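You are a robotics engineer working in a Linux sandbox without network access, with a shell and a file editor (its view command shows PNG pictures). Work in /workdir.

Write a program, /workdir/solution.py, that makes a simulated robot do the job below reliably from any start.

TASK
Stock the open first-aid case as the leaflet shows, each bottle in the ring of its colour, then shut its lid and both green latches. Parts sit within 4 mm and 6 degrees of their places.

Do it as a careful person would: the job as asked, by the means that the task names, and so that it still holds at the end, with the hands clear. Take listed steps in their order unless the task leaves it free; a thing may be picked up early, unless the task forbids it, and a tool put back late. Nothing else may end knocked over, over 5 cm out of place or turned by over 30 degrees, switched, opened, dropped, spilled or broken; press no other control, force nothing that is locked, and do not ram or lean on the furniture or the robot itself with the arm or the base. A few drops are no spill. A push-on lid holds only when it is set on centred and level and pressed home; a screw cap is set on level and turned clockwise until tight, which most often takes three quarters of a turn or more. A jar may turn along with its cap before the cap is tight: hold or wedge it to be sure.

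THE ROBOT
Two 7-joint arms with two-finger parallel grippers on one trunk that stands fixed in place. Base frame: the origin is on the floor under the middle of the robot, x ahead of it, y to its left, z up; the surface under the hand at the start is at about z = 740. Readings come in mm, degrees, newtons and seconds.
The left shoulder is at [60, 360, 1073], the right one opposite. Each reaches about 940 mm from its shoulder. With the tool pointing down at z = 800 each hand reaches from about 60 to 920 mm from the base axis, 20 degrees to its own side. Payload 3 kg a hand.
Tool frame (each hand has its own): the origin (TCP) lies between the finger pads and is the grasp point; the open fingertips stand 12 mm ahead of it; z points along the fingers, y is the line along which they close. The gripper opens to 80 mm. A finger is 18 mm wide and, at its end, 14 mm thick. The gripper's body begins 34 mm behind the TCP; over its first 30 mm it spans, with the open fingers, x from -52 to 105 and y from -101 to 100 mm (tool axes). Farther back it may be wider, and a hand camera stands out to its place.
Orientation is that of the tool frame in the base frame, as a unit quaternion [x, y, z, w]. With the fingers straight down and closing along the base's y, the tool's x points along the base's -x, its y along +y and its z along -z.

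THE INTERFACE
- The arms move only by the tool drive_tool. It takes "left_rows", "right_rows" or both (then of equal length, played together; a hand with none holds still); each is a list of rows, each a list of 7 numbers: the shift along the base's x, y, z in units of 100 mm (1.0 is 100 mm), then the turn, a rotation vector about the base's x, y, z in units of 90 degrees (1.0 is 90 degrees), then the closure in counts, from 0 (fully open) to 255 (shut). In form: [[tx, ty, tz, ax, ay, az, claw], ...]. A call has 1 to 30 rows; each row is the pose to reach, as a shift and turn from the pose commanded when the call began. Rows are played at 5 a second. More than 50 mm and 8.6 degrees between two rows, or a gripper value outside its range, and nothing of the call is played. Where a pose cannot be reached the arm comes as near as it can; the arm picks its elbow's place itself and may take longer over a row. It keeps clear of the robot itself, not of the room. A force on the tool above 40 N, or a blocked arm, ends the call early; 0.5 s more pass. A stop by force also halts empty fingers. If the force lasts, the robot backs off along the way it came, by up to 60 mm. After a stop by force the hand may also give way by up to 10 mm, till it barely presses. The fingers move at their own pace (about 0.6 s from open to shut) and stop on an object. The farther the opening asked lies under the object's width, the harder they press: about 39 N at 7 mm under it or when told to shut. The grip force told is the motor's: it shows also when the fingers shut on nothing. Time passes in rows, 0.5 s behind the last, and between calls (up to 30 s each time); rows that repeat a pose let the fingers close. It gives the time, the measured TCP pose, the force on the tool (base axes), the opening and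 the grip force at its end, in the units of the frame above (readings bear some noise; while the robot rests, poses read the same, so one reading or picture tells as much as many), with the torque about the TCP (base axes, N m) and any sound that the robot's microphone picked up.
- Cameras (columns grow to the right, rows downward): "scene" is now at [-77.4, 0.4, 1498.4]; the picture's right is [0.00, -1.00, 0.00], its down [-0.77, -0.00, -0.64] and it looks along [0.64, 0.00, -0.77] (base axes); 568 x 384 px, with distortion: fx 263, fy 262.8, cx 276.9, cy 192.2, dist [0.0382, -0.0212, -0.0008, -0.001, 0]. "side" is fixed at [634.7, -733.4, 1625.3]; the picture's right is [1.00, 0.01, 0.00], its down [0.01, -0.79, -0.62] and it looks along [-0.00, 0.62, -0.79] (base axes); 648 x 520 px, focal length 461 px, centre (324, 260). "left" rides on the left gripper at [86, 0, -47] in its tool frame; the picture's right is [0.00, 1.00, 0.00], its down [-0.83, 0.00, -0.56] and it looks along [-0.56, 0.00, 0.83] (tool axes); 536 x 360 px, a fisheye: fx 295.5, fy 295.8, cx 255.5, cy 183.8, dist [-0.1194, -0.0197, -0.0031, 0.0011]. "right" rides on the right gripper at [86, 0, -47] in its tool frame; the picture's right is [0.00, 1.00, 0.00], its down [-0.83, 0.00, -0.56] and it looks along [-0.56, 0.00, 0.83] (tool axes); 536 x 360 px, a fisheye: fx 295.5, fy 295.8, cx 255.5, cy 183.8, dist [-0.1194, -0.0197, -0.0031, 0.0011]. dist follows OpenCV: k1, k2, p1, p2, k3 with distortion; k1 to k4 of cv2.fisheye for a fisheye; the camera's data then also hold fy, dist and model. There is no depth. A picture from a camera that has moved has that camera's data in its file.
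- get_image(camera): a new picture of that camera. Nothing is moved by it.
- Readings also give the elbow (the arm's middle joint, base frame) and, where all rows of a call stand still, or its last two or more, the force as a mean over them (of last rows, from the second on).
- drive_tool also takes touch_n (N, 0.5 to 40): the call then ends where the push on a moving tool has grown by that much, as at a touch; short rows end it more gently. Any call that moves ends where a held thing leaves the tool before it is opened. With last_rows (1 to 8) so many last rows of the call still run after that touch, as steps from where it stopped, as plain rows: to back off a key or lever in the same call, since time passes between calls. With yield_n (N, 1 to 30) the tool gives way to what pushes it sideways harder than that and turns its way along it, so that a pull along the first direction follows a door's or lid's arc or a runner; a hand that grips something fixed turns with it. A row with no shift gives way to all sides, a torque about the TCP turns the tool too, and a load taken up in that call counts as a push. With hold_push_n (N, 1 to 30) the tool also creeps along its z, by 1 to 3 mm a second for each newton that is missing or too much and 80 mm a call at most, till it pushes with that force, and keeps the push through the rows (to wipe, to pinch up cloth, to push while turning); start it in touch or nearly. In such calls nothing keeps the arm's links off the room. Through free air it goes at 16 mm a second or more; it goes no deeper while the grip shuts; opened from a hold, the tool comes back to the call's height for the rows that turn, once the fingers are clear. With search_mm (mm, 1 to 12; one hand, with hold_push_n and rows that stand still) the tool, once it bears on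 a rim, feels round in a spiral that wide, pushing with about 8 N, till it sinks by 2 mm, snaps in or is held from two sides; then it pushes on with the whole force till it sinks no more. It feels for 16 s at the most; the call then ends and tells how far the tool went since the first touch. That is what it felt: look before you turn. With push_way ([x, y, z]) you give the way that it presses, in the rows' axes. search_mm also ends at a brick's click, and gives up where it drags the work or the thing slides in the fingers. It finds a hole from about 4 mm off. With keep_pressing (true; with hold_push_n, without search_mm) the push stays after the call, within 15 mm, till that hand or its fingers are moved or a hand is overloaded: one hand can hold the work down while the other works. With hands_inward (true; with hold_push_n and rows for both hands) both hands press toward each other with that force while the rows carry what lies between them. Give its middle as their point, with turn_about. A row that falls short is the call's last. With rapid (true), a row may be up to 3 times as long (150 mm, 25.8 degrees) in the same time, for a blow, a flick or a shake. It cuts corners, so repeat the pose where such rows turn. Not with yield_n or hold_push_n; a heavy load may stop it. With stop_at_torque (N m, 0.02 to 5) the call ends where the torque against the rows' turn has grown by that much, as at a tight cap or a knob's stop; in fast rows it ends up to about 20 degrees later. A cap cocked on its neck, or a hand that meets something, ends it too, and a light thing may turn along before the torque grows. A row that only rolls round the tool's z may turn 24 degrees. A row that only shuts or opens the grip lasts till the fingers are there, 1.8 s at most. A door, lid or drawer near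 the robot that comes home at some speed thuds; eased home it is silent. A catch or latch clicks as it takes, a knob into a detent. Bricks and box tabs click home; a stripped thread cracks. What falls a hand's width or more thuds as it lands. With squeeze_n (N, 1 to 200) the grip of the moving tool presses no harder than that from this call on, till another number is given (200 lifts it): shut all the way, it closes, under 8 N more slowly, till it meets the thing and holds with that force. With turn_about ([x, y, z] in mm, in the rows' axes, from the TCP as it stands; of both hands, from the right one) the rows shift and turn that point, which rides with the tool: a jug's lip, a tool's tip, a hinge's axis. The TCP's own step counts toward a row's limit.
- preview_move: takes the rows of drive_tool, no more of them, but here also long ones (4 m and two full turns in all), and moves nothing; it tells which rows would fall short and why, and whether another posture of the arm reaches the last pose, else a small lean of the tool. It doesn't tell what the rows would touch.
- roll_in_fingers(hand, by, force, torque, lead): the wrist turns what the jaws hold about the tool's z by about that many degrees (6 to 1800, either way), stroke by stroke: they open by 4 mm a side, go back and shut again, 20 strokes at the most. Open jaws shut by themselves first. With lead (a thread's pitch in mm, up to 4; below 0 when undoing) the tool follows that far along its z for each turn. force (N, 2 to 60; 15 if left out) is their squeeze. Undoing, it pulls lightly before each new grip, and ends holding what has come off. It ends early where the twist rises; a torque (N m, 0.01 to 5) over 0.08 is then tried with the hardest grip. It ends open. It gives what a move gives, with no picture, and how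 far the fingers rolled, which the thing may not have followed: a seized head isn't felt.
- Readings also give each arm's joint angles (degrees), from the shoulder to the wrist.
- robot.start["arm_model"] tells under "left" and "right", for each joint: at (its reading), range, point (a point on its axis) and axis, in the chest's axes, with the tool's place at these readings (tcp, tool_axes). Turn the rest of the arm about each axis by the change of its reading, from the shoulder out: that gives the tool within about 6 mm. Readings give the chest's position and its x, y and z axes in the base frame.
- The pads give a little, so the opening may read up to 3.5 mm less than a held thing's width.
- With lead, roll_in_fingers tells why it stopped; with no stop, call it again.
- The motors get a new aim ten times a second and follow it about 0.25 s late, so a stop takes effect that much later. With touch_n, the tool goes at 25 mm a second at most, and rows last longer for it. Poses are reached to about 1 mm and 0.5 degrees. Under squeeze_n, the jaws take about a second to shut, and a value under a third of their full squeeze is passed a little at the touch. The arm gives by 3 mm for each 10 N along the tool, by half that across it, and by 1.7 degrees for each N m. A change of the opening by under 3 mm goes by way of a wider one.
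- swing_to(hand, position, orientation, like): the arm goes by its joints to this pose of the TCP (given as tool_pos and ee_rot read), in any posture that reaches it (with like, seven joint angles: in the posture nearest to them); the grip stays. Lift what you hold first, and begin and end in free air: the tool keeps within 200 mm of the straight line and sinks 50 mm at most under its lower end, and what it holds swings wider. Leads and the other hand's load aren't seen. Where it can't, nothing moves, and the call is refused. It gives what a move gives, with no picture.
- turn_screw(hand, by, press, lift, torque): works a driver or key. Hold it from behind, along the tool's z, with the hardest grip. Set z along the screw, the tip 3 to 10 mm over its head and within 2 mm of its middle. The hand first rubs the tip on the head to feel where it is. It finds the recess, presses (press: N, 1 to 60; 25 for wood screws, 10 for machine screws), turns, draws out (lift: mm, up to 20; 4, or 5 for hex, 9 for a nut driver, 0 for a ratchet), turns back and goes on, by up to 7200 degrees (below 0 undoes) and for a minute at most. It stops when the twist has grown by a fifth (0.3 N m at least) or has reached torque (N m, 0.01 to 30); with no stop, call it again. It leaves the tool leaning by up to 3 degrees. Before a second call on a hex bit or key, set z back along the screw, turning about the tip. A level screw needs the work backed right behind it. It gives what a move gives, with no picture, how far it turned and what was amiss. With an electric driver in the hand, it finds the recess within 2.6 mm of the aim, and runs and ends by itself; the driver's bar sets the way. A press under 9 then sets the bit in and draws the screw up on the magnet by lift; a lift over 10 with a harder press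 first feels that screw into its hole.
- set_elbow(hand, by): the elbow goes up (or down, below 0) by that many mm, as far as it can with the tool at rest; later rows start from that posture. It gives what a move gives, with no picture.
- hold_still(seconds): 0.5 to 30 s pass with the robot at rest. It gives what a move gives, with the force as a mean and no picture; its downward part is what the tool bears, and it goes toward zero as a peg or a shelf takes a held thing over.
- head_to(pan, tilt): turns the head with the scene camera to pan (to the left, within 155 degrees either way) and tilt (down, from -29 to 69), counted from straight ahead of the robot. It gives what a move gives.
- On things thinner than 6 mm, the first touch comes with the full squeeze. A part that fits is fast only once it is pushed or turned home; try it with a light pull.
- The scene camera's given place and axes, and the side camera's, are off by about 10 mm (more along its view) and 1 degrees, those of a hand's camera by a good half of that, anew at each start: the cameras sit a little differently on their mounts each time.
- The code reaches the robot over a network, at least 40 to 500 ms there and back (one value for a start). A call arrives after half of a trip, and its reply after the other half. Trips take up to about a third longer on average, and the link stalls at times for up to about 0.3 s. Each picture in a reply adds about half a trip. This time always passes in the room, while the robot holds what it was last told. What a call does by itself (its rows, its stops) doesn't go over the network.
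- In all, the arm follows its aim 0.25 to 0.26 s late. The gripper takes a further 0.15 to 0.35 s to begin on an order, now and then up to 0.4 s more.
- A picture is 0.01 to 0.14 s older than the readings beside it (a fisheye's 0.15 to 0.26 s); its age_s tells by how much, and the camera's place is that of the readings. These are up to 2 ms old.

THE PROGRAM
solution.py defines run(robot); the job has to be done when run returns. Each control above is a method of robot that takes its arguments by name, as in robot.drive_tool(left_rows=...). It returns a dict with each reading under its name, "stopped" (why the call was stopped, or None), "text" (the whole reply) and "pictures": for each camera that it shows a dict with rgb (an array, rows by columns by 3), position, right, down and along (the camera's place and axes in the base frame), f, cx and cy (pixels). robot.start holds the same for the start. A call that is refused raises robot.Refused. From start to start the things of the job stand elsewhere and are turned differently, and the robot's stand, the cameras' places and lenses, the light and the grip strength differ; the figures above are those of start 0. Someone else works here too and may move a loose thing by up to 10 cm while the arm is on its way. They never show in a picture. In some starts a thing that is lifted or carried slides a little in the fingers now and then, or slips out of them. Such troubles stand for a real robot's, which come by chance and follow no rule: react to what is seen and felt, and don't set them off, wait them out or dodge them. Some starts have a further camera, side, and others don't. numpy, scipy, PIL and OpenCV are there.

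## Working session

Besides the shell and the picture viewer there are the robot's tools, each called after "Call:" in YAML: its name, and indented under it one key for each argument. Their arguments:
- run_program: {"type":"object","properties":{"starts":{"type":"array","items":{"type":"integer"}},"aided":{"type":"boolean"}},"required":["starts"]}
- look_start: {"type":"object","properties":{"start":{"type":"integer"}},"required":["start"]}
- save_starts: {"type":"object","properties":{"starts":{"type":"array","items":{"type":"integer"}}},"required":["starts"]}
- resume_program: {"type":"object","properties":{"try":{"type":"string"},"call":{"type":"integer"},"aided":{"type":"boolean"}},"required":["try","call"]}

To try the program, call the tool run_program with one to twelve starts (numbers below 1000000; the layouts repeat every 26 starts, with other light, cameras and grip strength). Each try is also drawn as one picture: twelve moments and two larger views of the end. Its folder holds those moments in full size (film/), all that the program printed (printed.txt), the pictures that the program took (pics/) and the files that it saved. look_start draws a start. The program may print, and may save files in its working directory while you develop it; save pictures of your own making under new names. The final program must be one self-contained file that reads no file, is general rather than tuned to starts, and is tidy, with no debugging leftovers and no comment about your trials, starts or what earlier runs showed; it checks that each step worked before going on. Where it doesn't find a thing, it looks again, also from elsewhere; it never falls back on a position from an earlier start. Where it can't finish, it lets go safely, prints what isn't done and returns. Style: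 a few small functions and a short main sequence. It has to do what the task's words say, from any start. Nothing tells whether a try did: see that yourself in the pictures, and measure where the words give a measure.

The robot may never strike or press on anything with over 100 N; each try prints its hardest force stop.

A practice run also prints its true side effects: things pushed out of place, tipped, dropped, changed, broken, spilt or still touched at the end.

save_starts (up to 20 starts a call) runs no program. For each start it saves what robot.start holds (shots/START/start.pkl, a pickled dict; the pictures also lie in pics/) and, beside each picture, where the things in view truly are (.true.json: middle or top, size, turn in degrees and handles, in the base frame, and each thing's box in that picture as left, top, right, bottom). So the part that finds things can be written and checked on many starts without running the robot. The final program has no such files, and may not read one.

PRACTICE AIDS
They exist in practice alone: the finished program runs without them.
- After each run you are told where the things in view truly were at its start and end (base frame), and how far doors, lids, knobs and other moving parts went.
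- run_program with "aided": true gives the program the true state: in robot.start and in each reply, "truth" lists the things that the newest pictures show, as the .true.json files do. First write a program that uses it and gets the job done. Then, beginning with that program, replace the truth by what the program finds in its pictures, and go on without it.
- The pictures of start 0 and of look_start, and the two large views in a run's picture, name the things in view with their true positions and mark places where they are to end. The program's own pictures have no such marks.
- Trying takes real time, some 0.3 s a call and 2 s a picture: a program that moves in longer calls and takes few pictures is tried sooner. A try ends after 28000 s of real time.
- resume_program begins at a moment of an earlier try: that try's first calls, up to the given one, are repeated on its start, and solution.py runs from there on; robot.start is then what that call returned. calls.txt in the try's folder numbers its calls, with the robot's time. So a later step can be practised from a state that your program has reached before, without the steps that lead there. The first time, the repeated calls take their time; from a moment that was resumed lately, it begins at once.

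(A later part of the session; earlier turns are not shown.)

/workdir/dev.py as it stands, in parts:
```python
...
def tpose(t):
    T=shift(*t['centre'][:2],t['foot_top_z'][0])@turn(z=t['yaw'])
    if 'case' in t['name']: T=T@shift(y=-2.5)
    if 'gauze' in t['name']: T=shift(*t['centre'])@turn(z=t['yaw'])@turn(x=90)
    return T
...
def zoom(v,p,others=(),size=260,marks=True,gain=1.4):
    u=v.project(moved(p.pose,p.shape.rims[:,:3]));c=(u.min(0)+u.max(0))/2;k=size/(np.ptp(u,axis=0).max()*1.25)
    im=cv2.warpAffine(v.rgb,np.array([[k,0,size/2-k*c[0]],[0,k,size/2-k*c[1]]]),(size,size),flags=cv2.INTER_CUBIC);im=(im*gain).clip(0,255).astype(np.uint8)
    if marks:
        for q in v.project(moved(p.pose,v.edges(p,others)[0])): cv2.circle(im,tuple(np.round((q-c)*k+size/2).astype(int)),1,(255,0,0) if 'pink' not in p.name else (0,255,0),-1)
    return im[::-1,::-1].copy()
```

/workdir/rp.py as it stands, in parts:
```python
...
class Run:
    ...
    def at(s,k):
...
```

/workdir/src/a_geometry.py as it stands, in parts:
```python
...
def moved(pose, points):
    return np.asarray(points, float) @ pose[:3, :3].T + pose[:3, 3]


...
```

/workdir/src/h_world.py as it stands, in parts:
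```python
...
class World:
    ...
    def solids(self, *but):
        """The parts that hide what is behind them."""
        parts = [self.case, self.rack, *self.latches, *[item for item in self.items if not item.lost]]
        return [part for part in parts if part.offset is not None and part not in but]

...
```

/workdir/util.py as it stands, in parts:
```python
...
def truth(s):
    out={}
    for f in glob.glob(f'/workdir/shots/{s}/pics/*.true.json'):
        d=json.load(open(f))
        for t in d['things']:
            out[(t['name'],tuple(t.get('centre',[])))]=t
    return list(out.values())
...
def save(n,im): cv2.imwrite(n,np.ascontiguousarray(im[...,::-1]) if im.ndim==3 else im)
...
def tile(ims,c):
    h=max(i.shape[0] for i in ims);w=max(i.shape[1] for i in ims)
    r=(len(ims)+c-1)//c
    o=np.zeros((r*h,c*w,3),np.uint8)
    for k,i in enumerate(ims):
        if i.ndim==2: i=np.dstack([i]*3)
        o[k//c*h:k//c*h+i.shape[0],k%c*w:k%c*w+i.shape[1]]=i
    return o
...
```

```bash
cd /workdir && cat dev.py rp.py feas.py det.py lid_x.py util.py
```

```text
import os;os.environ["OMP_NUM_THREADS"]=os.environ["OPENBLAS_NUM_THREADS"]="1"
import sys,time,types
from util import *
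np.set_printoptions(suppress=True,precision=2,linewidth=200)
for f in sorted(glob.glob('/workdir/src/*.py')): exec(compile(open(f).read(),f,'exec'))
class FakeArm:
    def __init__(s,side): s.side=side;s.mount=CAMERA.copy();s.width=80;s.wood=None
def views_of(S,arms=None):
    P=pickle.load(open(f'/workdir/data/{S}.pkl','rb'));arms=arms or {h:FakeArm(h) for h in('left','right')};V=[]
    for c in P:
        if c['side'] in arms:
            A=arms[c['side']];A.pose=c['tool'];v=View(c,A);v.tag=c['tag'];V.append(v)
    return V,arms
def tpose(t):
    T=shift(*t['centre'][:2],t['foot_top_z'][0])@turn(z=t['yaw'])
    if 'case' in t['name']: T=T@shift(y=-2.5)
    if 'gauze' in t['name']: T=shift(*t['centre'])@turn(z=t['yaw'])@turn(x=90)
    return T
def draw(v,parts,k=2,others=None,crop=False,gain=1.3):
    im=np.clip(up(v.rgb,k)*gain,0,255).astype(np.uint8);U=[]
    for p in parts:
        u=v.project(moved(p.pose,v.edges(p,[o for o in (others or parts) if o is not p])[0]));U.append(u)
        for q in u: cv2.circle(im,tuple(np.round((q+.5)*k-.5).astype(int)),0 if k<3 else 1,(255,0,0),-1)
    if crop:
        u=np.vstack(U)
        if not len(u): return im[:10,:10]
        lo=np.maximum(u.min(0)*k-20,0).astype(int);hi=(u.max(0)*k+20).astype(int);im=im[lo[1]:hi[1],lo[0]:hi[0]]
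    return im[::-1,::-1].copy()
SH={'first-aid case':CASE,'low divider':Shape(block('green',0,0,(0,42),79,1.5)),'tall divider':Shape(block('green',0,0,(0,68),79,1.5)),
 'chest syrup carton':CARTON,'blue wipes pack':WIPES,'spirit bottle':bottle_shape('white',21.5,116),'lotion bottle':bottle_shape('yellow',21.5,98),
 'saline bottle':bottle_shape('blue',16.5,96),'iodine bottle':bottle_shape('brown',16.5,88),'bottle carrier':CARRIER,'sleeved gauze bandage':GAUZE,
 'pink strapping roll':roll_shape('pink'),'blue strapping roll':roll_shape('blue')}
def true_parts(S):
    ps=[Part(t['name'],SH[t['name']],tpose(t)) for t in truth(S)];ps.sort(key=lambda p:list(SH).index(p.name));return ps
def world(S,f='cal2.pkl'):
    cal=pickle.load(open('/workdir/'+f,'rb'))[S];V,arms=views_of(S)
    for h in arms: arms[h].mount=cal[0][h]
    return V,arms,[Part(n,SH[n],T) for n,T in cal[1]]
def avg_ortho(items,plane,val,r1,r2,k=4,title=''):
    cs=[dict(rgb=v.rgb,v=v,T=T) for v,T in items]
    return ortho(cs,lambda c,Q:c['v'].project(moved(c['T'],Q)),(np.eye(3),np.zeros(3)),plane,val,r1,r2,k,title=title)
def close7():
    _,arms,ps=world(7);V=[]
    for c in pickle.load(open('/workdir/runs/006_start7/pics.pkl','rb')):
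        if c['side'] in arms: A=arms[c['side']];A.pose=shift(*c['p']);V.append(View(c,A))
    return V,arms,ps
def zoom(v,p,others=(),size=260,marks=True,gain=1.4):
    u=v.project(moved(p.pose,p.shape.rims[:,:3]));c=(u.min(0)+u.max(0))/2;k=size/(np.ptp(u,axis=0).max()*1.25)
    im=cv2.warpAffine(v.rgb,np.array([[k,0,size/2-k*c[0]],[0,k,size/2-k*c[1]]]),(size,size),flags=cv2.INTER_CUBIC);im=(im*gain).clip(0,255).astype(np.uint8)
    if marks:
        for q in v.project(moved(p.pose,v.edges(p,others)[0])): cv2.circle(im,tuple(np.round((q-c)*k+size/2).astype(int)),1,(255,0,0) if 'pink' not in p.name else (0,255,0),-1)
    return im[::-1,::-1].copy()
from dev import *
class Run:
    def __init__(s,name):
        s.dir=sorted(glob.glob(f'/workdir/runs/*{name}'))[-1];s.d=pickle.load(open(s.dir+'/rec.pkl','rb'));s.rec=s.d['rec']
        s.w=World(types.SimpleNamespace(start=s.d['start']));s.w.furniture=s.d['furniture'];s.w.worktop=s.d['worktop']
        s.parts=[s.w.case,s.w.rack,s.w.lid,*s.w.latches,*s.w.items];s.arms={a.side:a for a in s.w.arms}
    def view(s,m):
        a=s.arms[m['side']];keep=a.pose,a.width;a.pose,a.width=m['pose'],m['width'];v=View(m['pic'],a);a.pose,a.width=keep;return v
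    def at(s,k):
        r=s.rec[k];w=s.w
        for a,(q,T,wd,m,wh) in zip(w.arms,r['arms']): a.posture,a.pose,a.aim,a.width,a.mount,a.white,a.held=q,T,T,wd,m,wh,None
        for p,T,l in zip(s.parts,r['poses'],r['lost']): p.base,p.offset,p.lost=None,T,l
        for p,b in zip(s.parts,r['bases']):
            if b is not None:
                p.put_on(s.arms[b] if isinstance(b,str) else s.parts[b])
                if isinstance(b,str): s.arms[b].held=p
        w.lid_angle,w.latch_angles=r['lid']
        return w,s.parts[r['idx']],[s.view(m) for m in r['views']]
    def moves(s,tol=2.5):
        last={}
        for r in s.rec:
            for t in r['truth'] or []:
                if 'roll' in t['name'] or 'gauze' in t['name']: continue
                n=t['name'];c=np.array(t['centre'])
                if n in last and norm(c-last[n])>tol and n.split()[-2] not in r['line'] or n in last and 'case' in n and norm(c-last[n])>tol: print('  ',r['line'][:32],'|',n,c-last[n])
                last[n]=c
from dev import *
D={**pickle.load(open('deta.pkl','rb')),**pickle.load(open('detb.pkl','rb'))}
def make(S):
    d=D[S];w=World(types.SimpleNamespace(start=start(S)));ps=true_parts(S)
    w.case.pose=ps[0].pose if norm(step_to(ps[0].pose,d['case']))>5 else d['case'];w.set_lid(105,(66,66));w.furniture=d['furniture'];w.worktop=d['worktop'] if d['worktop'].size==4 else np.array([f(table_grid(WORKTOP)[d['worktop']>0,:2],0) for f in (np.min,np.max)]);w.case.lost=False
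    if d['rack'] is not None: w.rack.pose=d['rack']
    for it,p in zip(w.items,d['items']):
        if p is None:
            p=[q.pose for q in ps if q.name==it.name]
            if not p: print(S,'no',it.name);continue
            p=p[0]
        it.pose=p;it.lost=False
    for a,m,wh in zip(w.arms,d['mounts'],d['whites']):
        a.mount=m;a.white=wh;T=shift(330,-380*a.mirror,1230)@downward();Q=a.chain.postures(T);a.posture=Q[a.awkwardness(Q).argmin()];a.pose=a.aim=T
    return w
if __name__=='__main__':
  for S in eval(sys.argv[1]):
    w=make(S);t0=time.time();out=[];ps=true_parts(S)
    if S==2: w.items[0].pose=ps[1].pose;w.rack.pose=shift(*(ps[1].middle+ps[2].middle)[:2]/2,740)@turn(z=yaw_of(ps[1].pose))
    for step in w.steps:
        wait=list(step)
        while wait:
            done=None
            for direct in (True,False):
                for it in wait:
                    for k,a in enumerate(w.arms_for(it.middle)):
                        r=not done and plan_fetch(w.space(a,it),it,direct,45)
                        if r: done=it;out.append(f"{it.name[:3]}:{'' if direct else 'RE'}{a.side[0]}{r[1].cost:.0f}") if r[1].cost>22 or not direct else 0
            if not done:
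                t1=time.time();r=plan_way(w,wait)
                if r: out.append(f"SLIDE({wait[0].name[:3]} {[i.name for i in r[0]]} {r[2].side[0]} {step_to(w.case.pose,r[1])[[0,1,5]].round()} {time.time()-t1:.0f}s)");w.case.pose=r[1];continue
                done=wait[0];out.append(done.name+':XXXX')
            done.base=done.host;done.offset=done.seat;wait.remove(done)
    print(S,round(time.time()-t0),' '.join(out),flush=True)
from dev import *
KEY={'syrup':'syrup','wipes':'wipes','gauze':'gauze','blue roll':'blue strap','pink roll':'pink strap'}
out={}
for S in eval(sys.argv[1]):
    t0=time.time();w=World(types.SimpleNamespace(start=start(S)));V,arms=views_of(S,{a.side:a for a in w.arms});ps=true_parts(S)
    first=[]
    for a in w.arms:
        own=[v for v in V if v.arm is a and v.tag=='case'][1:4];first+=own;find_pads(own);a.white=usual_colour(own,table_grid([(300,-500),(900,500)],cell=15),[])*WHITE_OVER_WOOD
    sc=find_case(w,first);e0=step_to(ps[0].pose,w.case.pose)[[0,1,5]]
    for a in w.arms:
        own=[v for v in V if v.arm is a];a.white=usual_colour(own,moved(w.case.pose,table_grid([(-110,-55),(110,55)],3-TABLE,8)),[w.case,w.lid]);find_pads(own)
    refine(w.case,V,[],FLAT*1.5);c=calibrate(V,[w.case],(8,6,5,4,3,3,2,2,1.5,1.5));find_lid(w,V);take_stock(w,V);bad=[]
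    for it in w.items:
        k=next((v for n,v in KEY.items() if n in it.name),it.name)
        if it.lost: bad.append(it.name+' lost');continue
        d=min([norm(p.middle-it.middle) for p in ps if k in p.name],default=0)
        if d>3: bad.append(f'{it.name} d{d:.0f}')
    print(S,f'{sc:.2f}',e0.round(),f'{c:.2f}',w.lid_angle,*w.latch_angles,round(time.time()-t0),bad,flush=True)
    out[S]=dict(case=w.case.pose,rack=w.rack.pose,lid=(w.lid_angle,w.latch_angles),items=[i.offset for i in w.items],furniture=w.furniture,worktop=w.worktop,mounts=[a.mount for a in w.arms],whites=[a.white for a in w.arms])
pickle.dump(out,open(f'det{sys.argv[2]}.pkl','wb'))


import pickle
np.set_printoptions(suppress=True,precision=1)
def run(robot):
    L,R=Arm(robot,'left'),Arm(robot,'right');L.other,R.other=R,L;pics=[]
    t=[t for t in robot.start['truth'] if 'case' in t['name']][0]
    C=shift(*t['centre'][:2],TABLE)@turn(z=t['yaw'])@shift(y=-2.5)
    def go(A,T):
        Q=A.chain.postures(T)
        if not len(Q): print('none',T[:3,3]);return False
        q=Q[np.argmin(A.awkwardness(Q)+abs(Q-A.posture).max(1)/100)];q0=A.posture;n=int(abs(q-q0).max()/120)+1
        for k in range(1,n+1): A.swing(q0+(q-q0)*k/n)
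    def shot(A,tag):
        A.rest();c=robot.get_image(camera=A.side)['pictures'][A.side];c.update(tag=tag,side=A.side,tool=A.pose,q=A.posture);pics.append(c)
    def log(tag,s): print(tag,s and s[:20],moved(inv(C),R.pose[:3,3]),C[:3,:3].T@R.force,R.width,[l for l in R.text.split('\n') if 'hear' in l])
    for A in (L,R): A.drive(shift(z=1180-A.pose[2,3])@A.pose)
    go(L,shift(330,400,1230)@downward(0))
    go(L,L.looking(moved(C,(0,-20,130)),t['yaw']+15,30,430))
    R.jaws(62)
    at=lambda th:C@shift(*moved(shift(0,90,75)@turn(x=-th),(-80,-180.7-16,15)))@downward(-90,-15)@shift(z=-3)
    go(R,shift(z=130)@at(104))
    log('over',R.drive(at(104),pace=10,touch_n=4));shot(R,'r')
    R.jaws(0,squeeze_n=6);log('grip',None)
    shot(L,'0')
    for th in (80,56,32,8,0):
        log(th,R.drive(*[at(a) for a in np.arange(th+20,th-1,-4)[-2 if th==0 else 0:]],pace=7,rest=1));shot(L,th)
    R.jaws(60);R.drive(shift(z=60)@R.pose);R.jaws(0,squeeze_n=200)
    for x in (-80,80):
        tip=lambda y,z:C@shift(x,y,z)@downward(-90,-25)@shift(-9,0,-12)
        R.drive(tip(-118,140))
        log('a',R.drive(tip(-118,100),tip(-116,78),tip(-106,62),pace=4,touch_n=5));shot(L,'a')
        for y in range(-100,-87,2):
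            log(y,R.drive(tip(y,58),pace=3,rest=3))
        shot(L,'b')
        R.drive(tip(-118,60),tip(-118,140))
    shot(L,'end')
    pickle.dump(pics,open('pics.pkl','wb'))
import json,glob,os,pickle,numpy as np,cv2
def truth(s):
    out={}
    for f in glob.glob(f'/workdir/shots/{s}/pics/*.true.json'):
        d=json.load(open(f))
        for t in d['things']:
            out[(t['name'],tuple(t.get('centre',[])))]=t
    return list(out.values())
def start(s): return pickle.load(open(f'/workdir/shots/{s}/start.pkl','rb'))
def save(n,im): cv2.imwrite(n,np.ascontiguousarray(im[...,::-1]) if im.ndim==3 else im)
def load(n): return cv2.imread(n)[...,::-1].copy()
def tile(ims,c):
    h=max(i.shape[0] for i in ims);w=max(i.shape[1] for i in ims)
    r=(len(ims)+c-1)//c
    o=np.zeros((r*h,c*w,3),np.uint8)
    for k,i in enumerate(ims):
        if i.ndim==2: i=np.dstack([i]*3)
        o[k//c*h:k//c*h+i.shape[0],k%c*w:k%c*w+i.shape[1]]=i
    return o
def up(im,k): return cv2.resize(im,None,fx=k,fy=k,interpolation=cv2.INTER_CUBIC)
def lab(c,t,k=1):
    im=c['rgb'][::-1,::-1].copy()
    if k!=1: im=up(im,k)
    cv2.putText(im,str(t),(5,25),0,.8,(255,255,0),2);return im
def ortho(c,proj,T,plane,val,r1,r2,k=5,grid=10,gain=None,title=''):
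    """rectified view on a plane of the frame T=(R,t); plane 'z': axes x,y; 'y': x,z; 'x': y,z"""
    a=np.arange(r1[0],r1[1],1/k);b=np.arange(r2[1],r2[0],-1/k);A,B=np.meshgrid(a,b);V=np.full_like(A,val)
    Q=np.dstack({'z':(A,B,V),'y':(A,V,B),'x':(V,A,B)}[plane])@T[0].T+T[1]
    cs=c if isinstance(c,list) else [c];acc=[]
    for c in cs:
        u=proj(c,Q).astype(np.float32);acc.append(cv2.remap(c['rgb'],u[...,0],u[...,1],cv2.INTER_CUBIC).astype(np.float32))
    im=np.mean(acc,0);lo,hi=np.percentile(im,[.5,99.7]);im=np.clip((im-lo*.8)*250/(hi-lo*.8+1),0,255).astype(np.uint8)
    ov=im.copy()
    xs=range(int(np.ceil(r1[0]/grid))*grid,int(r1[1]),grid);ys=range(int(np.ceil(r2[0]/grid))*grid,int(r2[1]),grid)
    for v in xs: x=int(round((v-r1[0])*k));ov[:,x:x+1]=(255,0,0)
    for v in ys: y=int(round((r2[1]-v)*k));ov[y:y+1]=(255,0,0)
    im=cv2.addWeighted(im,.75,ov,.25,0);st=1 if grid*k>=40 else 2
    for v in xs[::st]: cv2.putText(im,str(v),(int((v-r1[0])*k)+1,12),0,.4,(255,255,0),1)
    for v in ys[::st]: cv2.putText(im,str(v),(1,int((r2[1]-v)*k)-2),0,.4,(255,255,0),1)
    cv2.putText(im,title,(30,30),0,.6,(0,255,255),2)
    return im
```

```bash
cd /workdir && ls runs | tail -12 && ls runs/015_start0 && cat runs/015_start1/log.txt | cut -c1-170 | head -150
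```

```text
010_start22
010_start23
010_start24
011_start25
011_start26
012_start3
013_start3
014_start7
015_start0
015_start1
016_start0
017_start0
calls.txt
film
film.png
log.txt
pics
printed.txt
rec.pkl
solution.py
81s #0 stock case [] 105.00
81s #1 plan low divider left True 12.88 [25.0 0.0 40.0]
115s #2 spot low divider 0.81 [-0.1 -1.6 -0.0 -0.0 0.0 -0.1] err[-0.1 -0.9 -0.0]
120s #3 spot low divider 0.76 [0.1 -0.0 0.0 -0.0 0.0 0.1] err[0.0 -0.9 -0.0]
125s #4 grip low divider 2.40 [-0.1 0.0 -0.3 0.1 -0.1 -0.0]
135s #5 load low divider 0.78 [-0.0 -0.0 0.0 -0.0 -0.0 -0.0] 0.82 [-0.3 -0.0 1.3 -0.0 -0.8 0.1] err[-0.6 1.3 -0.8]
135s #6 spot case 0.67 [-0.2 0.5 0.0 -0.0 -0.0 0.1] err[-0.1 1.1 0.1]
140s #7 load low divider 0.75 [-0.0 -0.0 0.0 -0.0 -0.0 0.0] 0.82 [-0.3 -0.0 1.3 -0.0 -0.7 0.1] err[-1.2 1.0 -1.2]
140s #8 spot case 0.57 [-0.1 -0.1 0.0 0.0 -0.0 -0.2] err[-0.2 1.0 0.1]
143s #9 over low divider [0.2 -0.4 0.1 -0.1 0.1 0.1]
152s #10 down low divider 0 74 2 0.18 [-0.3 -0.3 -0.2] None
161s #11 insp low divider 0.83 [0.3 -0.5 0.1] 0.88 [4.1 0.1] 0.95 err[1.2 -2.1 -3.4]
161s #12 plan tall divider left True 6.72 [0.0 0.0 66.0]
169s #13 spot tall divider 0.78 [-0.1 -2.1 -0.0 -0.0 0.0 -0.1] err[-0.1 -1.2 -0.0]
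174s #14 spot tall divider 0.68 [-0.2 0.1 -0.0 -0.0 -0.0 -0.1] err[-0.3 -1.1 -0.0]
180s #15 grip tall divider 2.40 [-0.3 -0.2 -0.7 0.1 -0.0 0.2]
195s #16 load tall divider 0.51 [-0.1 -0.0 0.0 0.0 -0.1 0.0] 0.74 [-0.9 0.1 1.3 -0.2 0.1 0.1] err[0.3 -0.3 0.1]
195s #17 spot case 0.61 [0.6 -0.5 0.0 -0.0 0.0 0.2] err[0.4 0.5 0.1]
200s #18 load tall divider 0.77 [0.0 0.0 0.0 -0.0 -0.0 -0.0] 0.77 [0.0 0.1 0.0 -0.1 0.0 -0.1] err[0.3 0.3 -0.3]
200s #19 spot case 0.50 [-0.3 -0.1 0.0 0.0 0.0 0.0] err[0.1 0.4 0.1]
203s #20 over tall divider [-0.3 -0.8 -1.0 0.1 -0.1 0.0]
212s #21 down tall divider 0 74 0 0.32 [-1.5 -0.2 -0.3] None
221s #22 insp tall divider 0.81 [0.2 0.2 0.1] 0.82 [2.3 0.6] 0.95 err[-1.2 1.7 -1.5]
221s #23 plan syrup carton left True 21.74 [0.0 0.0 41.1]
239s #24 spot syrup carton 0.64 [0.4 0.0 -0.0 0.0 -0.0 0.4] err[-0.1 -0.2 0.0]
239s #25 watch tray 0.26
243s #26 spot syrup carton 0.44 [-0.2 -0.0 -0.0 -0.0 0.0 0.1] err[-0.2 -0.2 0.0]
243s #27 watch tray 0.02
249s #28 grip syrup carton 50.30 [-0.1 0.2 -0.0 0.1 0.2 -0.2]
261s #29 load syrup carton 0.47 [-0.3 0.0 0.0 0.0 -0.1 -0.0] 0.68 [-0.2 0.4 0.6 -0.2 -0.3 0.5] err[-0.5 0.3 -0.3]
267s #30 load syrup carton 0.74 [-0.1 -0.1 0.0 0.0 -0.1 0.0] 0.75 [-0.0 -0.3 0.3 0.2 0.1 0.1] err[-0.6 0.5 -1.2]
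270s #31 over syrup carton [0.1 -0.1 -0.3 0.1 -0.1 0.3]
271s #32 down syrup carton 0 2 28 0.43 [0.5 0.0 -1.6] None
280s #33 insp syrup carton 0.72 [-0.1 -0.2 0.1] 0.74 [1.5 0.5] 0.21 err[0.3 0.3 -0.8]
297s #34 seek tray False [-81.5 22.3 31.5]
297s #35 plan wipes pack left True 22.77 [0.0 0.0 29.9]
312s #36 spot wipes pack 0.56 [0.4 -0.6 -0.0 0.0 0.0 0.1] err[-0.4 -0.7 0.4]
316s #37 spot wipes pack 0.37 [0.1 0.6 -0.0 0.0 0.0 0.0] err[-0.3 -0.1 0.4]
322s #38 grip wipes pack 51.40 [-0.0 0.4 -0.0 -0.1 0.1 0.1]
332s #39 load wipes pack 0.27 [-0.2 0.1 -0.0 0.0 0.0 -0.1] 0.54 [-1.0 -0.1 -0.4 0.1 -0.7 0.2] err[0.8 -0.1 0.1]
332s #40 spot case 0.59 [-0.4 0.0 0.0 0.0 -0.0 -0.1] err[-0.3 0.4 0.1]
338s #41 load wipes pack 0.48 [0.1 -0.0 0.0 -0.0 0.0 0.0] 0.47 [-0.1 0.1 0.3 0.0 -1.2 -0.1] err[0.7 -0.1 0.1]
341s #42 over wipes pack [-0.1 0.4 -0.4 0.0 -0.1 0.0]
342s #43 down wipes pack 0 2 36 0.59 [0.1 0.2 -0.4] None
351s #44 insp wipes pack 0.66 [3.2 -1.2 -0.4] 0.71 [3.2 1.4] 0.83 err[0.2 0.1 -1.9]
351s #45 plan bottle carrier right True 11.17 [0.0 0.0 74.0]
366s #46 spot bottle carrier 0.41 [-0.3 -0.7 0.0 -0.0 -0.0 0.1] err[0.1 0.5 -0.5]
371s #47 spot bottle carrier 0.31 [-0.1 -0.2 0.0 -0.0 -0.0 -0.2] err[-0.1 0.3 -0.5]
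377s #48 grip bottle carrier 13.30 [0.1 -0.1 0.3 -0.2 0.0 0.2]
389s #49 load bottle carrier 0.37 [-0.2 0.0 -0.0 0.2 -0.1 -0.0] 0.48 [-0.1 0.2 -1.2 -0.1 -0.5 0.0] err[-0.2 0.1 0.1]
394s #50 load bottle carrier 0.40 [-0.1 -0.1 -0.0 0.1 -0.1 0.0] 0.48 [0.0 0.2 -1.2 -0.3 -0.6 -0.0] err[-0.1 -0.5 0.0]
397s #51 over bottle carrier [-0.1 0.3 -0.4 0.0 -0.2 -0.2]
399s stopped: stopped in row 6 (right hand): the force on the tool changed by as much as was asked; the commanded pose now lies on the row's line, as far along as the too
399s #52 down bottle carrier 0 74 0 68.27 [-0.4 0.6 1.0] stopped in row 6 (right hand):
408s #53 load bottle carrier 0.47 [0.1 0.0 -0.1 -0.1 0.0 -0.1] 0.49 [0.0 0.0 -0.6 0.0 -0.4 -0.3] err[-0.1 0.5 0.1]
408s #54 spot case 0.25 [4.9 2.9 0.0 0.0 -0.0 0.6] err[0.6 0.3 0.1]
411s #55 over bottle carrier [0.3 -0.1 -0.2 -0.3 -0.2 0.2]
421s stopped: stopped in row 9 (right hand): the force on the tool changed by as much as was asked; the commanded pose now lies on the row's line, as far along as the too
421s #56 down bottle carrier 1 74 0 1.27 [-1.1 -0.3 0.7] stopped in row 9 (right hand):
430s #57 insp bottle carrier 0.39 [0.6 0.6 -0.5] 0.54 [1.6 0.9] 0.65 err[-0.0 0.0 0.1]
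430s #58 plan iodine bottle right True 14.02 [0.0 0.0 80.0]
445s #59 spot iodine bottle 0.32 [-0.8 -0.2 0.0 0.0 -0.0 0.0] err[0.0 0.6 0.4]
450s #60 spot iodine bottle 0.47 [-0.3 -0.1 0.0 -0.0 -0.0 0.0] err[-0.3 0.5 0.4]
455s #61 grip iodine bottle 25.10 [-0.1 0.3 -0.3 -0.2 0.1 -0.2]
469s #62 load iodine bottle 0.56 [-0.5 0.2 -0.0 -0.0 0.0 -0.0] 0.55 [0.9 0.1 -1.6 0.0 -0.2 0.0] err[-0.2 0.4 2.5]
469s #63 spot case 0.46 [-0.2 0.5 0.0 0.0 0.0 -0.1] err[0.4 0.8 0.2]
469s #64 spot bottle carrier 0.47 [0.3 -0.5 0.0 0.0 -0.0 0.4] err[0.8 1.0 -1.3]
476s #65 load iodine bottle 0.40 [0.3 -0.2 0.0 0.0 0.1 0.0] 0.75 [1.3 0.0 1.8 -0.1 2.0 -0.2] err[-0.5 -0.6 0.6]
476s #66 spot case 0.36 [-0.0 -0.5 0.0 0.0 0.0 -0.1] err[0.3 0.3 0.2]
478s #67 over iodine bottle [-0.4 -0.3 -0.2 0.1 0.1 -0.1]
482s stopped: stopped in row 12 (right hand): the force on the tool changed by as much as was asked; the commanded pose now lies on the row's line, as far along as the to
482s #68 down iodine bottle 0 20 0 1.57 [-0.4 -0.8 0.6] stopped in row 12 (right hand)
492s #69 load iodine bottle 0.49 [0.2 0.2 0.0 -0.0 0.1 -0.0] 0.51 [0.9 0.4 -0.3 -0.1 0.2 -0.2] err[-0.5 -0.3 0.3]
492s #70 spot case 0.33 [0.4 0.4 0.0 0.0 -0.0 0.1] err[-0.2 -0.3 0.2]
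492s #71 spot bottle carrier 0.29 [0.4 0.2 0.0 -0.0 -0.0 0.2] err[0.6 0.0 -1.3]
495s #72 over iodine bottle [0.1 0.5 0.3 0.1 -0.5 0.1]
497s stopped: stopped in row 5 (right hand): the force on the tool changed by as much as was asked; the commanded pose now lies on the row's line, as far along as the too
497s #73 down iodine bottle 1 20 0 15.44 [-0.4 -0.7 0.0] stopped in row 5 (right hand):
507s #74 load iodine bottle 0.51 [-0.3 0.2 -0.0 -0.0 -0.1 -0.1] 0.51 [-0.9 -0.0 -0.9 0.0 -1.0 0.0] err[-0.6 -0.3 0.4]
507s #75 spot case 0.34 [0.7 0.4 0.0 0.0 0.0 0.1] err[0.5 0.1 0.2]
507s #76 spot bottle carrier 0.33 [-0.2 -0.0 0.0 -0.0 -0.0 -0.2] err[-0.0 0.5 -1.3]
510s #77 over iodine bottle [-0.0 -0.1 -0.8 0.1 0.1 -0.1]
511s stopped: stopped in row 5 (right hand): the force on the tool changed by as much as was asked; the commanded pose now lies on the row's line, as far along as the too
511s #78 down iodine bottle 2 20 0 16.69 [-0.7 -0.7 -0.4] stopped in row 5 (right hand):
521s #79 load iodine bottle 0.49 [0.1 -0.1 -0.0 -0.0 -0.0 -0.1] 0.55 [0.4 0.0 -1.1 -0.2 -0.6 -0.3] err[-0.6 -0.2 1.1]
521s #80 spot case 0.34 [1.1 0.6 0.0 0.0 0.0 -0.0] err[-0.5 -0.3 0.2]
521s #81 spot bottle carrier 0.31 [-0.0 0.4 0.0 -0.0 -0.0 0.5] err[0.0 0.5 -1.3]
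524s #82 over iodine bottle [-0.4 -0.1 -0.7 -0.3 0.3 0.3]
527s stopped: stopped in row 12 (right hand): the force on the tool changed by as much as was asked; the commanded pose now lies on the row's line, as far along as the to
527s #83 down iodine bottle 3 20 0 1.98 [-1.2 -0.1 0.4] stopped in row 12 (right hand)
537s #84 load iodine bottle 0.54 [-0.1 -0.2 -0.0 0.0 -0.1 0.0] 0.57 [-0.4 -0.3 -0.7 0.1 -0.7 0.2] err[0.1 -0.1 0.6]
537s #85 spot case 0.36 [2.0 1.6 0.0 0.0 0.0 0.4] err[-0.5 0.3 0.2]
537s #86 spot bottle carrier 0.27 [-0.1 0.2 0.0 -0.0 -0.0 -0.1] err[0.5 0.9 -1.3]
540s #87 over iodine bottle [0.1 -0.1 -0.0 -0.2 -0.0 0.3]
543s stopped: stopped in row 12 (right hand): the force on the tool changed by as much as was asked; the commanded pose now lies on the row's line, as far along as the to
543s #88 down iodine bottle 4 20 0 1.83 [0.3 -1.1 0.7] stopped in row 12 (right hand)
553s #89 load iodine bottle 0.62 [0.0 0.2 0.0 -0.0 0.1 -0.1] 0.61 [0.7 0.3 -0.3 -0.1 0.3 -0.2] err[-0.5 -0.9 0.8]
553s #90 spot case 0.34 [0.8 0.9 0.0 0.0 0.0 0.2] err[0.3 0.2 0.2]
553s #91 spot bottle carrier 0.29 [-0.2 0.3 0.0 -0.0 -0.0 0.2] err[1.0 0.3 -1.3]
556s #92 over iodine bottle [0.1 0.1 -0.0 -0.1 -0.0 0.1]
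560s #93 down iodine bottle 5 20 0 1.62 [-1.7 -1.0 2.9] None
570s #94 load iodine bottle 0.50 [0.0 0.1 -0.0 -0.0 -0.0 -0.0] 0.52 [-0.0 0.1 -0.6 -0.0 -0.5 -0.1] err[-0.1 0.2 0.6]
570s #95 spot case 0.35 [0.8 0.6 0.0 0.0 0.0 0.1] err[0.1 -0.1 0.2]
570s #96 spot bottle carrier 0.37 [0.1 -0.8 0.0 -0.0 -0.0 -0.4] err[-0.3 0.3 -1.3]
572s #97 over iodine bottle [0.0 0.4 -0.4 -0.2 -0.1 -0.0]
576s #98 down iodine bottle 6 20 0 1.85 [-0.4 -1.2 1.7] None
586s #99 load iodine bottle 0.56 [-0.2 -0.3 -0.0 0.0 -0.1 0.0] 0.59 [-0.6 -0.2 -1.1 -0.1 -1.1 -0.2] err[0.0 -0.1 0.1]
586s #100 spot case 0.34 [2.3 0.8 0.0 0.0 0.0 0.2] err[-0.6 -0.3 0.2]
586s #101 spot bottle carrier 0.31 [0.3 -0.1 0.0 -0.0 -0.0 0.3] err[0.2 0.3 -1.3]
589s #102 over iodine bottle [0.4 0.5 0.3 -0.2 0.1 -0.1]
592s #103 down iodine bottle 7 20 0 1.79 [-0.4 -1.3 2.8] None
602s #104 load iodine bottle 0.52 [0.2 0.2 0.0 -0.0 0.0 -0.0] 0.52 [0.6 0.3 -0.3 0.1 0.0 0.1] err[-0.6 -0.2 1.0]
602s #105 spot case 0.34 [2.4 1.7 0.0 0.0 0.0 0.4] err[-0.2 0.4 0.2]
602s #106 spot bottle carrier 0.27 [0.1 0.5 0.0 -0.0 -0.0 0.1] err[1.3 0.9 -1.3]
605s #107 over iodine bottle [-0.4 0.1 0.2 -0.2 -0.1 0.3]
609s #108 down iodine bottle 8 20 0 1.80 [-0.7 -1.8 3.2] None
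619s #109 load iodine bottle 0.50 [-0.2 0.2 -0.0 -0.0 -0.0 -0.1] 0.56 [0.1 0.1 -1.1 -0.0 -0.7 -0.0] err[-0.9 -0.2 1.0]
619s #110 spot case 0.34 [0.6 2.1 0.0 0.0 0.0 0.3] err[-0.6 0.5 0.2]
619s #111 spot bottle carrier 0.28 [-0.3 0.5 0.0 -0.0 -0.0 0.2] err[0.2 0.9 -1.3]
622s #112 over iodine bottle [-0.3 0.6 0.1 -0.3 -0.1 -0.1]
625s #113 down iodine bottle 9 20 0 2.02 [0.0 -0.9 3.4] None
635s #114 load iodine bottle 0.55 [0.0 0.1 -0.0 0.0 -0.0 0.0] 0.54 [0.6 0.1 -0.4 0.0 0.0 0.1] err[-0.6 -0.6 0.4]
635s #115 spot case 0.36 [0.1 0.4 0.0 0.0 0.0 0.2] err[-0.5 -0.1 0.2]
635s #116 spot bottle carrier 0.31 [-0.4 0.1 0.0 -0.0 -0.0 -0.2] err[0.7 0.7 -1.3]
638s #117 over iodine bottle [-0.6 0.6 -0.1 -0.3 -0.1 -0.2]
641s #118 down iodine bottle 10 20 0 1.65 [-0.3 0.0 2.6] None
651s #119 load iodine bottle 0.51 [0.0 0.0 0.0 -0.0 0.0 -0.0] 0.54 [0.9 0.1 -0.3 -0.1 0.3 -0.2] err[-0.1 -0.4 0.8]
651s #120 spot case 0.33 [0.3 0.1 0.0 0.0 0.0 0.0] err[-0.2 0.1 0.2]
651s #121 spot bottle carrier 0.34 [0.1 -0.7 0.0 -0.0 -0.0 -0.3] err[0.1 0.2 -1.3]
654s #122 over iodine bottle [0.2 0.1 0.1 -0.2 -0.2 0.1]
657s #123 down iodine bottle 11 20 0 1.87 [-0.5 -0.2 5.6] None
659s #124 TROUBLE iodine bottle the iodine bottle does not go in
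672s #125 load iodine bottle 0.33 [-0.2 -0.2 -0.0 0.0 -0.0 0.1] 0.64 [-4.5 0.1 1.1 0.1 -1.3 0.2] err[0.4 1.3 -3.7]
672s #126 spot case 0.48 [1.4 0.7 0.0 0.0 0.0 0.2] err[0.1 0.8 0.2]
672s #127 spot bottle carrier 0.36 [0.5 -0.9 0.0 0.0 0.0 -0.2] err[0.8 0.2 -1.3]
679s #128 load iodine bottle 0.41 [-0.0 0.1 -0.0 -0.0 -0.0 -0.1] 0.57 [6.4 0.1 1.3 -0.1 3.9 -0.1] err[-1.1 -0.6 -0.6]
679s #129 spot case 0.43 [-0.3 0.1 0.0 0.0 -0.0 -0.1] err[-0.2 0.9 0.2]
682s #130 over iodine bottle [0.2 0.2 0.1 -0.1 -0.2 -0.1]
684s stopped: stopped in row 4 (right hand): the force on the tool changed by as much as was asked; the commanded pose now lies on the row's line, as far along as the too
684s #131 down iodine bottle 0 20 0 17.33 [0.2 -0.3 -0.9] stopped in row 4 (right hand):
693s #132 load iodine bottle 0.36 [0.3 -0.3 -0.0 0.1 -0.0 0.1] 0.48 [1.1 -0.6 -1.4 0.3 -0.6 0.4] err[-2.0 -1.4 1.0]
693s #133 spot case 0.38 [2.3 1.1 0.0 0.0 0.0 0.2] err[0.1 0.0 0.2]
693s #134 spot bottle carrier 0.25 [0.4 0.4 0.0 -0.0 -0.0 0.3] err[1.0 0.1 -1.3]
697s #135 over iodine bottle [-0.4 -0.9 -0.7 -0.2 0.3 0.1]
698s stopped: stopped in row 2 (right hand): the force on the tool changed by as much as was asked; the commanded pose now lies on the row's line, as far along as the too
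698s #136 down iodine bottle 1 20 0 21.65 [0.1 0.2 0.1] stopped in row 2 (right hand):
705s #137 load iodine bottle 0.42 [-0.4 -0.1 -0.0 -0.0 -0.0 -0.0] 0.54 [-3.3 0.2 -2.3 -0.1 -2.9 -0.1] err[0.3 0.3 0.7]
705s #138 spot case 0.37 [0.0 -0.1 0.0 0.0 0.0 0.0] err[0.2 -0.1 0.2]
705s #139 spot bottle carrier 0.32 [-0.3 0.2 0.0 0.0 0.0 0.3] err[0.7 0.2 -1.3]
708s #140 over iodine bottle [-0.1 0.3 0.1 0.2 -0.0 -0.0]
```

View /workdir/start0/pics/000_side.png

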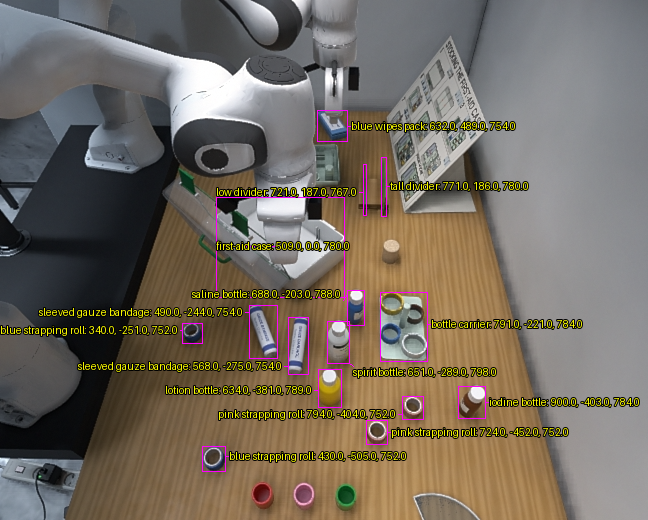

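```bash
cd /workdir && cat > t.py <<'E'
from rp import *
for n in ('015_start0','015_start1'):
    R=Run(n);last={}
    for r in R.rec:
        for t in r['truth'] or []: last[t['name']]=t
    c=last['first-aid case'];C=tpose(c)
    print(n,c)
    for k,t in last.items():
        p=moved(inv(C),t['centre'])
        if abs(p[0])<140 and abs(p[1])<85: print(k,p,t['foot_top_z'],t['yaw']-c['yaw'],t.get('size'))
for t in truth(1): print({k:v for k,v in t.items() if k not in('box',)})
E
python t.py | cut -c1-330; cat runs/015_start0/log.txt | cut -c1-150 | head -70
```

```text
015_start0 {'name': 'first-aid case', 'centre': [514.0, -3.0, 780.0], 'size': [277.0, 182.0, 80.0], 'yaw': 137.0, 'tilt': 0, 'foot_top_z': [740.0, 820.0]}
first-aid case [ 0.   2.5 40. ] [740.0, 820.0] 0.0 [277.0, 182.0, 80.0]
low divider [-51.71   0.77  25.  ] [744.0, 786.0] -270.0 [158.0, 3.0, 42.0]
tall divider [33.87 -0.1  38.  ] [744.0, 812.0] -270.0 [158.0, 3.0, 68.0]
chest syrup carton [-88.56  -0.78  24.  ] [744.0, 784.0] -180.0 [52.0, 142.0, 40.0]
bottle carrier [86.26  0.9  48.  ] [744.0, 832.0] 0.0 [94.0, 158.0, 88.0]
015_start1 {'name': 'first-aid case', 'centre': [454.0, -7.0, 780.0], 'size': [277.0, 182.0, 80.0], 'yaw': 48.0, 'tilt': 0, 'foot_top_z': [740.0, 820.0]}
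first-aid case [ 0.   2.5 40. ] [740.0, 820.0] 0.0 [277.0, 182.0, 80.0]
low divider [-51.81   0.26  25.  ] [744.0, 786.0] 90.0 [158.0, 3.0, 42.0]
tall divider [34.56 -0.02 38.  ] [744.0, 812.0] -90.0 [158.0, 3.0, 68.0]
chest syrup carton [-94.32  -0.35  24.  ] [744.0, 784.0] -181.0 [52.0, 142.0, 40.0]
blue wipes pack [-12.19  -0.4   18.  ] [744.0, 773.0] -1.0 [52.0, 122.0, 29.0]
iodine bottle [ 61.55 -25.51 168.  ] [863.0, 952.0] 35.0 [33.0, 33.0, 88.0]
bottle carrier [88.38 -0.01 48.  ] [744.0, 832.0] 0.0 [94.0, 158.0, 88.0]
{'name': 'first-aid case', 'centre': [397.0, -54.0, 780.0], 'size': [277.0, 182.0, 80.0], 'yaw': 39.0, 'tilt': 0, 'foot_top_z': [740.0, 820.0]}
{'name': 'low divider', 'centre': [725.0, 216.0, 767.0], 'size': [158.0, 3.0, 42.0], 'yaw': -113.0, 'tilt': 0, 'foot_top_z': [746.0, 788.0]}
{'name': 'tall divider', 'centre': [771.0, 196.0, 780.0], 'size': [158.0, 3.0, 68.0], 'yaw': -113.0, 'tilt': 0, 'foot_top_z': [746.0, 814.0]}
{'name': 'chest syrup carton', 'centre': [566.0, 400.0, 760.0], 'size': [52.0, 142.0, 40.0], 'yaw': -48.0, 'tilt': 0, 'foot_top_z': [740.0, 780.0]}
{'name': 'blue wipes pack', 'centre': [757.0, 421.0, 754.0], 'size': [52.0, 122.0, 29.0], 'yaw': -155.0, 'tilt': 0, 'foot_top_z': [740.0, 769.0]}
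{'name': 'spirit bottle', 'centre': [589.0, -485.0, 798.0], 'size': [43.0, 43.0, 116.0], 'yaw': -5.0, 'tilt': 0, 'foot_top_z': [740.0, 856.0]}
{'name': 'lotion bottle', 'centre': [808.0, -380.0, 789.0], 'size': [43.0, 43.0, 98.0], 'yaw': -135.0, 'tilt': 0, 'foot_top_z': [740.0, 838.0]}
{'name': 'saline bottle', 'centre': [653.0, -472.0, 788.0], 'size': [33.0, 33.0, 96.0], 'yaw': -24.0, 'tilt': 0, 'foot_top_z': [740.0, 836.0]}
{'name': 'iodine bottle', 'centre': [951.0, -351.0, 784.0], 'size': [33.0, 33.0, 88.0], 'yaw': -142.0, 'tilt': 0, 'foot_top_z': [740.0, 828.0]}
{'name': 'bottle carrier', 'centre': [861.0, -40.0, 784.0], 'size': [94.0, 158.0, 88.0], 'yaw': -25.0, 'tilt': 0, 'foot_top_z': [740.0, 828.0]}
{'name': 'sleeved gauze bandage', 'centre': [505.0, -306.0, 754.0], 'size': [28.0, 28.0, 122.0], 'yaw': 167.0, 'tilt': 90, 'foot_top_z': [739.0, 769.0]}
{'name': 'sleeved gauze bandage', 'centre': [595.0, -326.0, 754.0], 'size': [28.0, 28.0, 122.0], 'yaw': 176.0, 'tilt': 90, 'foot_top_z': [739.0, 769.0]}
{'name': 'pink strapping roll', 'centre': [658.0, -361.0, 752.0], 'size': [36.0, 36.0, 25.0], 'yaw': -124.0, 'tilt': 0, 'foot_top_z': [740.0, 765.0]}
{'name': 'pink strapping roll', 'centre': [505.0, -413.0, 752.0], 'size': [36.0, 36.0, 25.0], 'yaw': 23.0, 'tilt': 0, 'foot_top_z': [740.0, 765.0]}
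{'name': 'blue strapping roll', 'centre': [361.0, -264.0, 752.0], 'size': [36.0, 36.0, 25.0], 'yaw': 59.0, 'tilt': 0, 'foot_top_z': [740.0, 765.0]}
{'name': 'blue strapping roll', 'centre': [341.0, -395.0, 752.0], 'size': [36.0, 36.0, 25.0], 'yaw': 1.0, 'tilt': 0, 'foot_top_z': [740.0, 765.0]}
70s #0 stock case [] 105.00
70s #1 plan low divider left True 10.25 [0.0 0.0 40.0]
102s #2 spot low divider 0.82 [0.4 -0.4 -0.0 -0.0 0.0 -0.0] err[0.4 -0.1 -0.0]
106s #3 spot low divider 0.69 [0.2 -0.4 -0.0 0.0 -0.0 -0.1] err[0.5 -0.5 -0.0]
111s #4 grip low divider 2.20 [-0.2 -0.4 0.3 -0.0 -0.2 0.1]
119s #5 load low divider 0.64 [0.2 0.4 0.0 -0.2 -0.1 -0.2] 0.85 [-0.1 0.7 0.7 -0.7 -0.3 -0.2] err[-0.4 0.7 -1.1]
119s #6 spot case 0.59 [-0.5 -0.1 0.0 0.0 0.0 0.1] err[-0.4 -0.5 0.2]
123s #7 load low divider 0.86 [0.0 0.1 0.0 -0.1 -0.0 0.0] 0.75 [-0.1 0.1 1.4 -0.2 0.2 0.1] err[-0.3 0.8 -3.1]
123s #8 spot case 0.54 [-0.1 -0.0 0.0 0.0 0.0 -0.0] err[-0.5 -0.5 0.2]
125s #9 over low divider [-0.2 -0.1 -0.3 0.1 -0.1 0.0]
134s #10 down low divider 0 74 0 0.51 [0.3 -0.4 -0.8] None
141s #11 insp low divider 0.89 [-0.8 0.1 0.0] 0.93 [3.5 0.7] 0.90 err[1.8 1.5 -3.4]
141s #12 plan tall divider left True 6.66 [0.0 0.0 66.0]
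147s #13 spot tall divider 0.87 [0.5 -0.6 -0.0 -0.0 -0.0 -0.2] err[0.4 -0.4 -0.0]
151s #14 spot tall divider 0.56 [0.1 0.1 0.0 0.0 0.0 0.2] err[0.5 -0.3 -0.0]
156s #15 grip tall divider 2.40 [0.3 -0.1 -0.3 -0.2 0.0 0.2]
164s #16 load tall divider 0.78 [0.3 0.7 0.0 -0.4 -0.0 -0.3] 0.83 [0.2 1.0 1.4 -0.7 0.1 -0.2] err[0.3 0.7 -1.0]
164s #17 spot case 0.62 [0.7 0.0 -0.0 0.0 0.0 -0.0] err[0.2 -0.5 0.2]
168s #18 load tall divider 0.82 [0.3 0.3 0.0 -0.2 -0.1 -0.1] 0.83 [0.1 0.4 1.2 -0.3 -0.1 -0.0] err[-0.1 0.2 -0.9]
168s #19 spot case 0.60 [-0.1 0.1 0.0 0.0 0.0 -0.1] err[0.1 -0.3 0.2]
170s #20 over tall divider [0.4 0.5 -0.3 0.0 0.1 -0.2]
179s stopped: stopped in row 9 (left hand): the force on the tool changed by as much as was asked; the commanded pose now lies on the row's line, as f
179s #21 down tall divider 0 74 0 1.04 [-1.0 0.4 0.1] stopped in row 9 (left hand): 
187s #22 insp tall divider 0.86 [-1.3 0.5 -0.2] 0.86 [2.0 1.9] 0.89 err[-0.1 -0.6 -2.4]
187s #23 plan syrup carton left True 24.05 [0.0 0.0 41.1]
209s #24 spot syrup carton 0.55 [0.4 0.1 -0.0 0.0 0.0 -0.1] err[-0.4 -0.1 0.0]
213s #25 spot syrup carton 0.37 [-0.1 0.1 -0.0 -0.0 -0.0 -0.1] err[-0.5 0.0 0.0]
218s #26 grip syrup carton 51.00 [-0.5 -0.1 -0.2 -0.1 -0.1 0.1]
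230s #27 load syrup carton 0.53 [-0.0 0.5 0.0 0.1 -0.1 0.3] 0.58 [-0.2 0.6 0.4 0.3 -0.3 -0.0] err[-0.1 -0.8 0.3]
230s #28 spot case 0.55 [0.0 -0.4 0.0 0.0 0.0 -0.1] err[-0.9 0.2 0.2]
236s #29 load syrup carton 0.45 [-0.0 -0.1 0.0 -0.0 -0.2 -0.2] 0.68 [-0.6 -0.6 1.7 -0.0 -0.3 -0.5] err[-0.5 0.1 -1.6]
238s #30 over syrup carton [-0.1 -0.2 0.1 0.1 -0.2 0.1]
239s #31 down syrup carton 0 2 26 0.55 [0.2 0.4 -1.8] None
246s #32 insp syrup carton 0.69 [-1.4 -0.7 -0.2] 0.71 [0.8 1.0] 0.21 err[0.3 -0.6 -1.3]
246s #33 plan bottle carrier right True 8.43 [0.0 0.0 74.0]
267s #34 spot bottle carrier 0.51 [-0.0 -0.2 0.0 0.0 0.0 -0.1] err[-0.3 -0.5 -0.5]
271s #35 spot bottle carrier 0.45 [-0.1 -0.0 0.0 0.0 0.0 0.1] err[-0.4 -0.5 -0.5]
271s #36 watch spirit bottle 0.10
271s #37 watch beige roll 0.10
276s #38 grip bottle carrier 13.30 [0.5 0.1 -0.5 -0.2 -0.1 0.1]
286s #39 load bottle carrier 0.56 [0.2 0.2 0.0 0.0 -0.2 -0.1] 0.61 [0.6 0.3 -0.5 -0.0 -0.4 -0.1] err[0.4 -0.5 0.9]
290s #40 load bottle carrier 0.60 [0.4 -0.0 0.0 0.1 -0.2 -0.1] 0.59 [0.6 -0.0 -0.4 0.2 -0.3 -0.1] err[0.5 -0.5 -0.0]
292s #41 over bottle carrier [-0.3 0.4 -0.5 -0.1 0.2 -0.1]
293s stopped: stopped in row 3 (right hand): the force on the tool changed by as much as was asked; the commanded pose now lies on the row's line, as 
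293s #42 down bottle carrier 0 74 0 73.67 [-0.1 -0.3 0.6] stopped in row 3 (right hand):
301s #43 load bottle carrier 0.61 [-0.0 0.2 0.0 -0.1 -0.1 -0.1] 0.61 [-0.0 0.2 -0.2 -0.2 -0.3 -0.1] err[0.6 -0.5 0.5]
301s #44 spot case 0.23 [5.5 -3.8 -0.0 -0.0 0.0 -0.8] err[-0.5 -0.6 0.2]
304s #45 over bottle carrier [0.8 -0.2 0.3 -0.0 -0.1 -0.1]
305s stopped: stopped in row 3 (right hand): the force on the tool changed by as much as was asked; the commanded pose now lies on the row's line, as 
305s #46 down bottle carrier 1 74 0 73.57 [-1.0 0.0 -0.6] stopped in row 3 (right hand):
312s #47 load bottle carrier 0.58 [-0.3 -0.5 -0.0 0.1 -0.2 -0.1] 0.59 [-0.3 -0.5 -0.3 0.0 -0.3 -0.2] err[0.8 -0.5 0.1]
312s #48 spot case 0.41 [-0.1 0.4 0.0 0.0 0.0 0.3] err[-0.6 -0.2 0.2]
315s #49 over bottle carrier [0.3 -0.3 -0.0 0.3 -0.2 0.1]
324s #50 down bottle carrier 2 74 0 1.53 [0.4 0.1 3.0] None
334s #51 load bottle carrier 0.57 [-0.0 0.1 -0.0 -0.1 -0.0 -0.1] 0.59 [0.0 0.1 -0.5 -0.1 -0.1 -0.1] err[0.2 -0.1 0.0]
334s #52 spot case 0.26 [-0.2 0.2 0.0 0.0 0.0 -0.0] err[-0.7 0.0 0.2]
336s #53 over bottle carrier [-0.1 0.1 -0.0 0.4 -0.1 -0.0]
345s #54 down bottle carrier 3 74 0 1.75 [-0.6 -1.0 2.4] None
355s #55 load bottle carrier 0.59 [0.1 0.0 -0.0 0.1 -0.0 -0.2] 0.59 [0.2 0.0 -0.2 0.1 -0.0 -0.2] err[0.3 -0.8 -0.0]
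355s #56 spot case 0.28 [-0.1 0.0 0.0 0.0 0.0 0.0] err[-0.8 0.1 0.2]
358s #57 over bottle carrier [-0.4 -0.1 0.0 -0.0 -0.0 0.1]
359s stopped: stopped in row 4 (right hand): the force on the tool changed by as much as was asked; the commanded pose now lies on the row's line, as 
359s #58 down bottle carrier 4 74 0 73.15 [-1.4 0.8 -0.6] stopped in row 4 (right hand):
366s #59 load bottle carrier 0.59 [-0.1 0.0 -0.0 -0.0 -0.1 -0.2] 0.58 [-0.0 0.1 -0.3 -0.0 -0.1 -0.3] err[0.2 -0.3 0.0]
366s #60 spot case 0.27 [0.1 -0.0 0.0 0.0 0.0 -0.1] err[-0.8 0.1 0.2]
369s #61 over bottle carrier [1.2 0.7 0.3 0.6 0.1 0.2]
370s stopped: stopped in row 5 (right hand): the force on the tool changed by as much as was asked; the commanded pose now lies on the row's line, as 
370s #62 down bottle carrier 5 74 0 71.49 [0.8 0.7 1.0] stopped in row 5 (right hand):
378s #63 load bottle carrier 0.60 [-1.2 0.5 0.1 -0.4 -0.5 -0.6] 0.61 [-1.4 0.5 0.1 -0.5 -1.2 -0.7] err[0.1 -0.7 0.4]
378s #64 spot case 0.29 [0.0 0.1 0.0 0.0 0.0 0.1] err[0.2 0.2 0.2]
```

```bash
cd /workdir && cat > t.py <<'E'
from rp import *
R=Run('015_start1');ims=[]
for k in (59,60,62,65,69,74):
    w,p,V=R.at(k)
    if k in(62,65): p.offset=inv(p.grips[0][1])
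    v=V[-1];ims.append(zoom(v,p,w.solids(p),420,gain=1.8))
save('v/a.png',tile(ims,3))
E
python t.py
```

```text
(no output)
```

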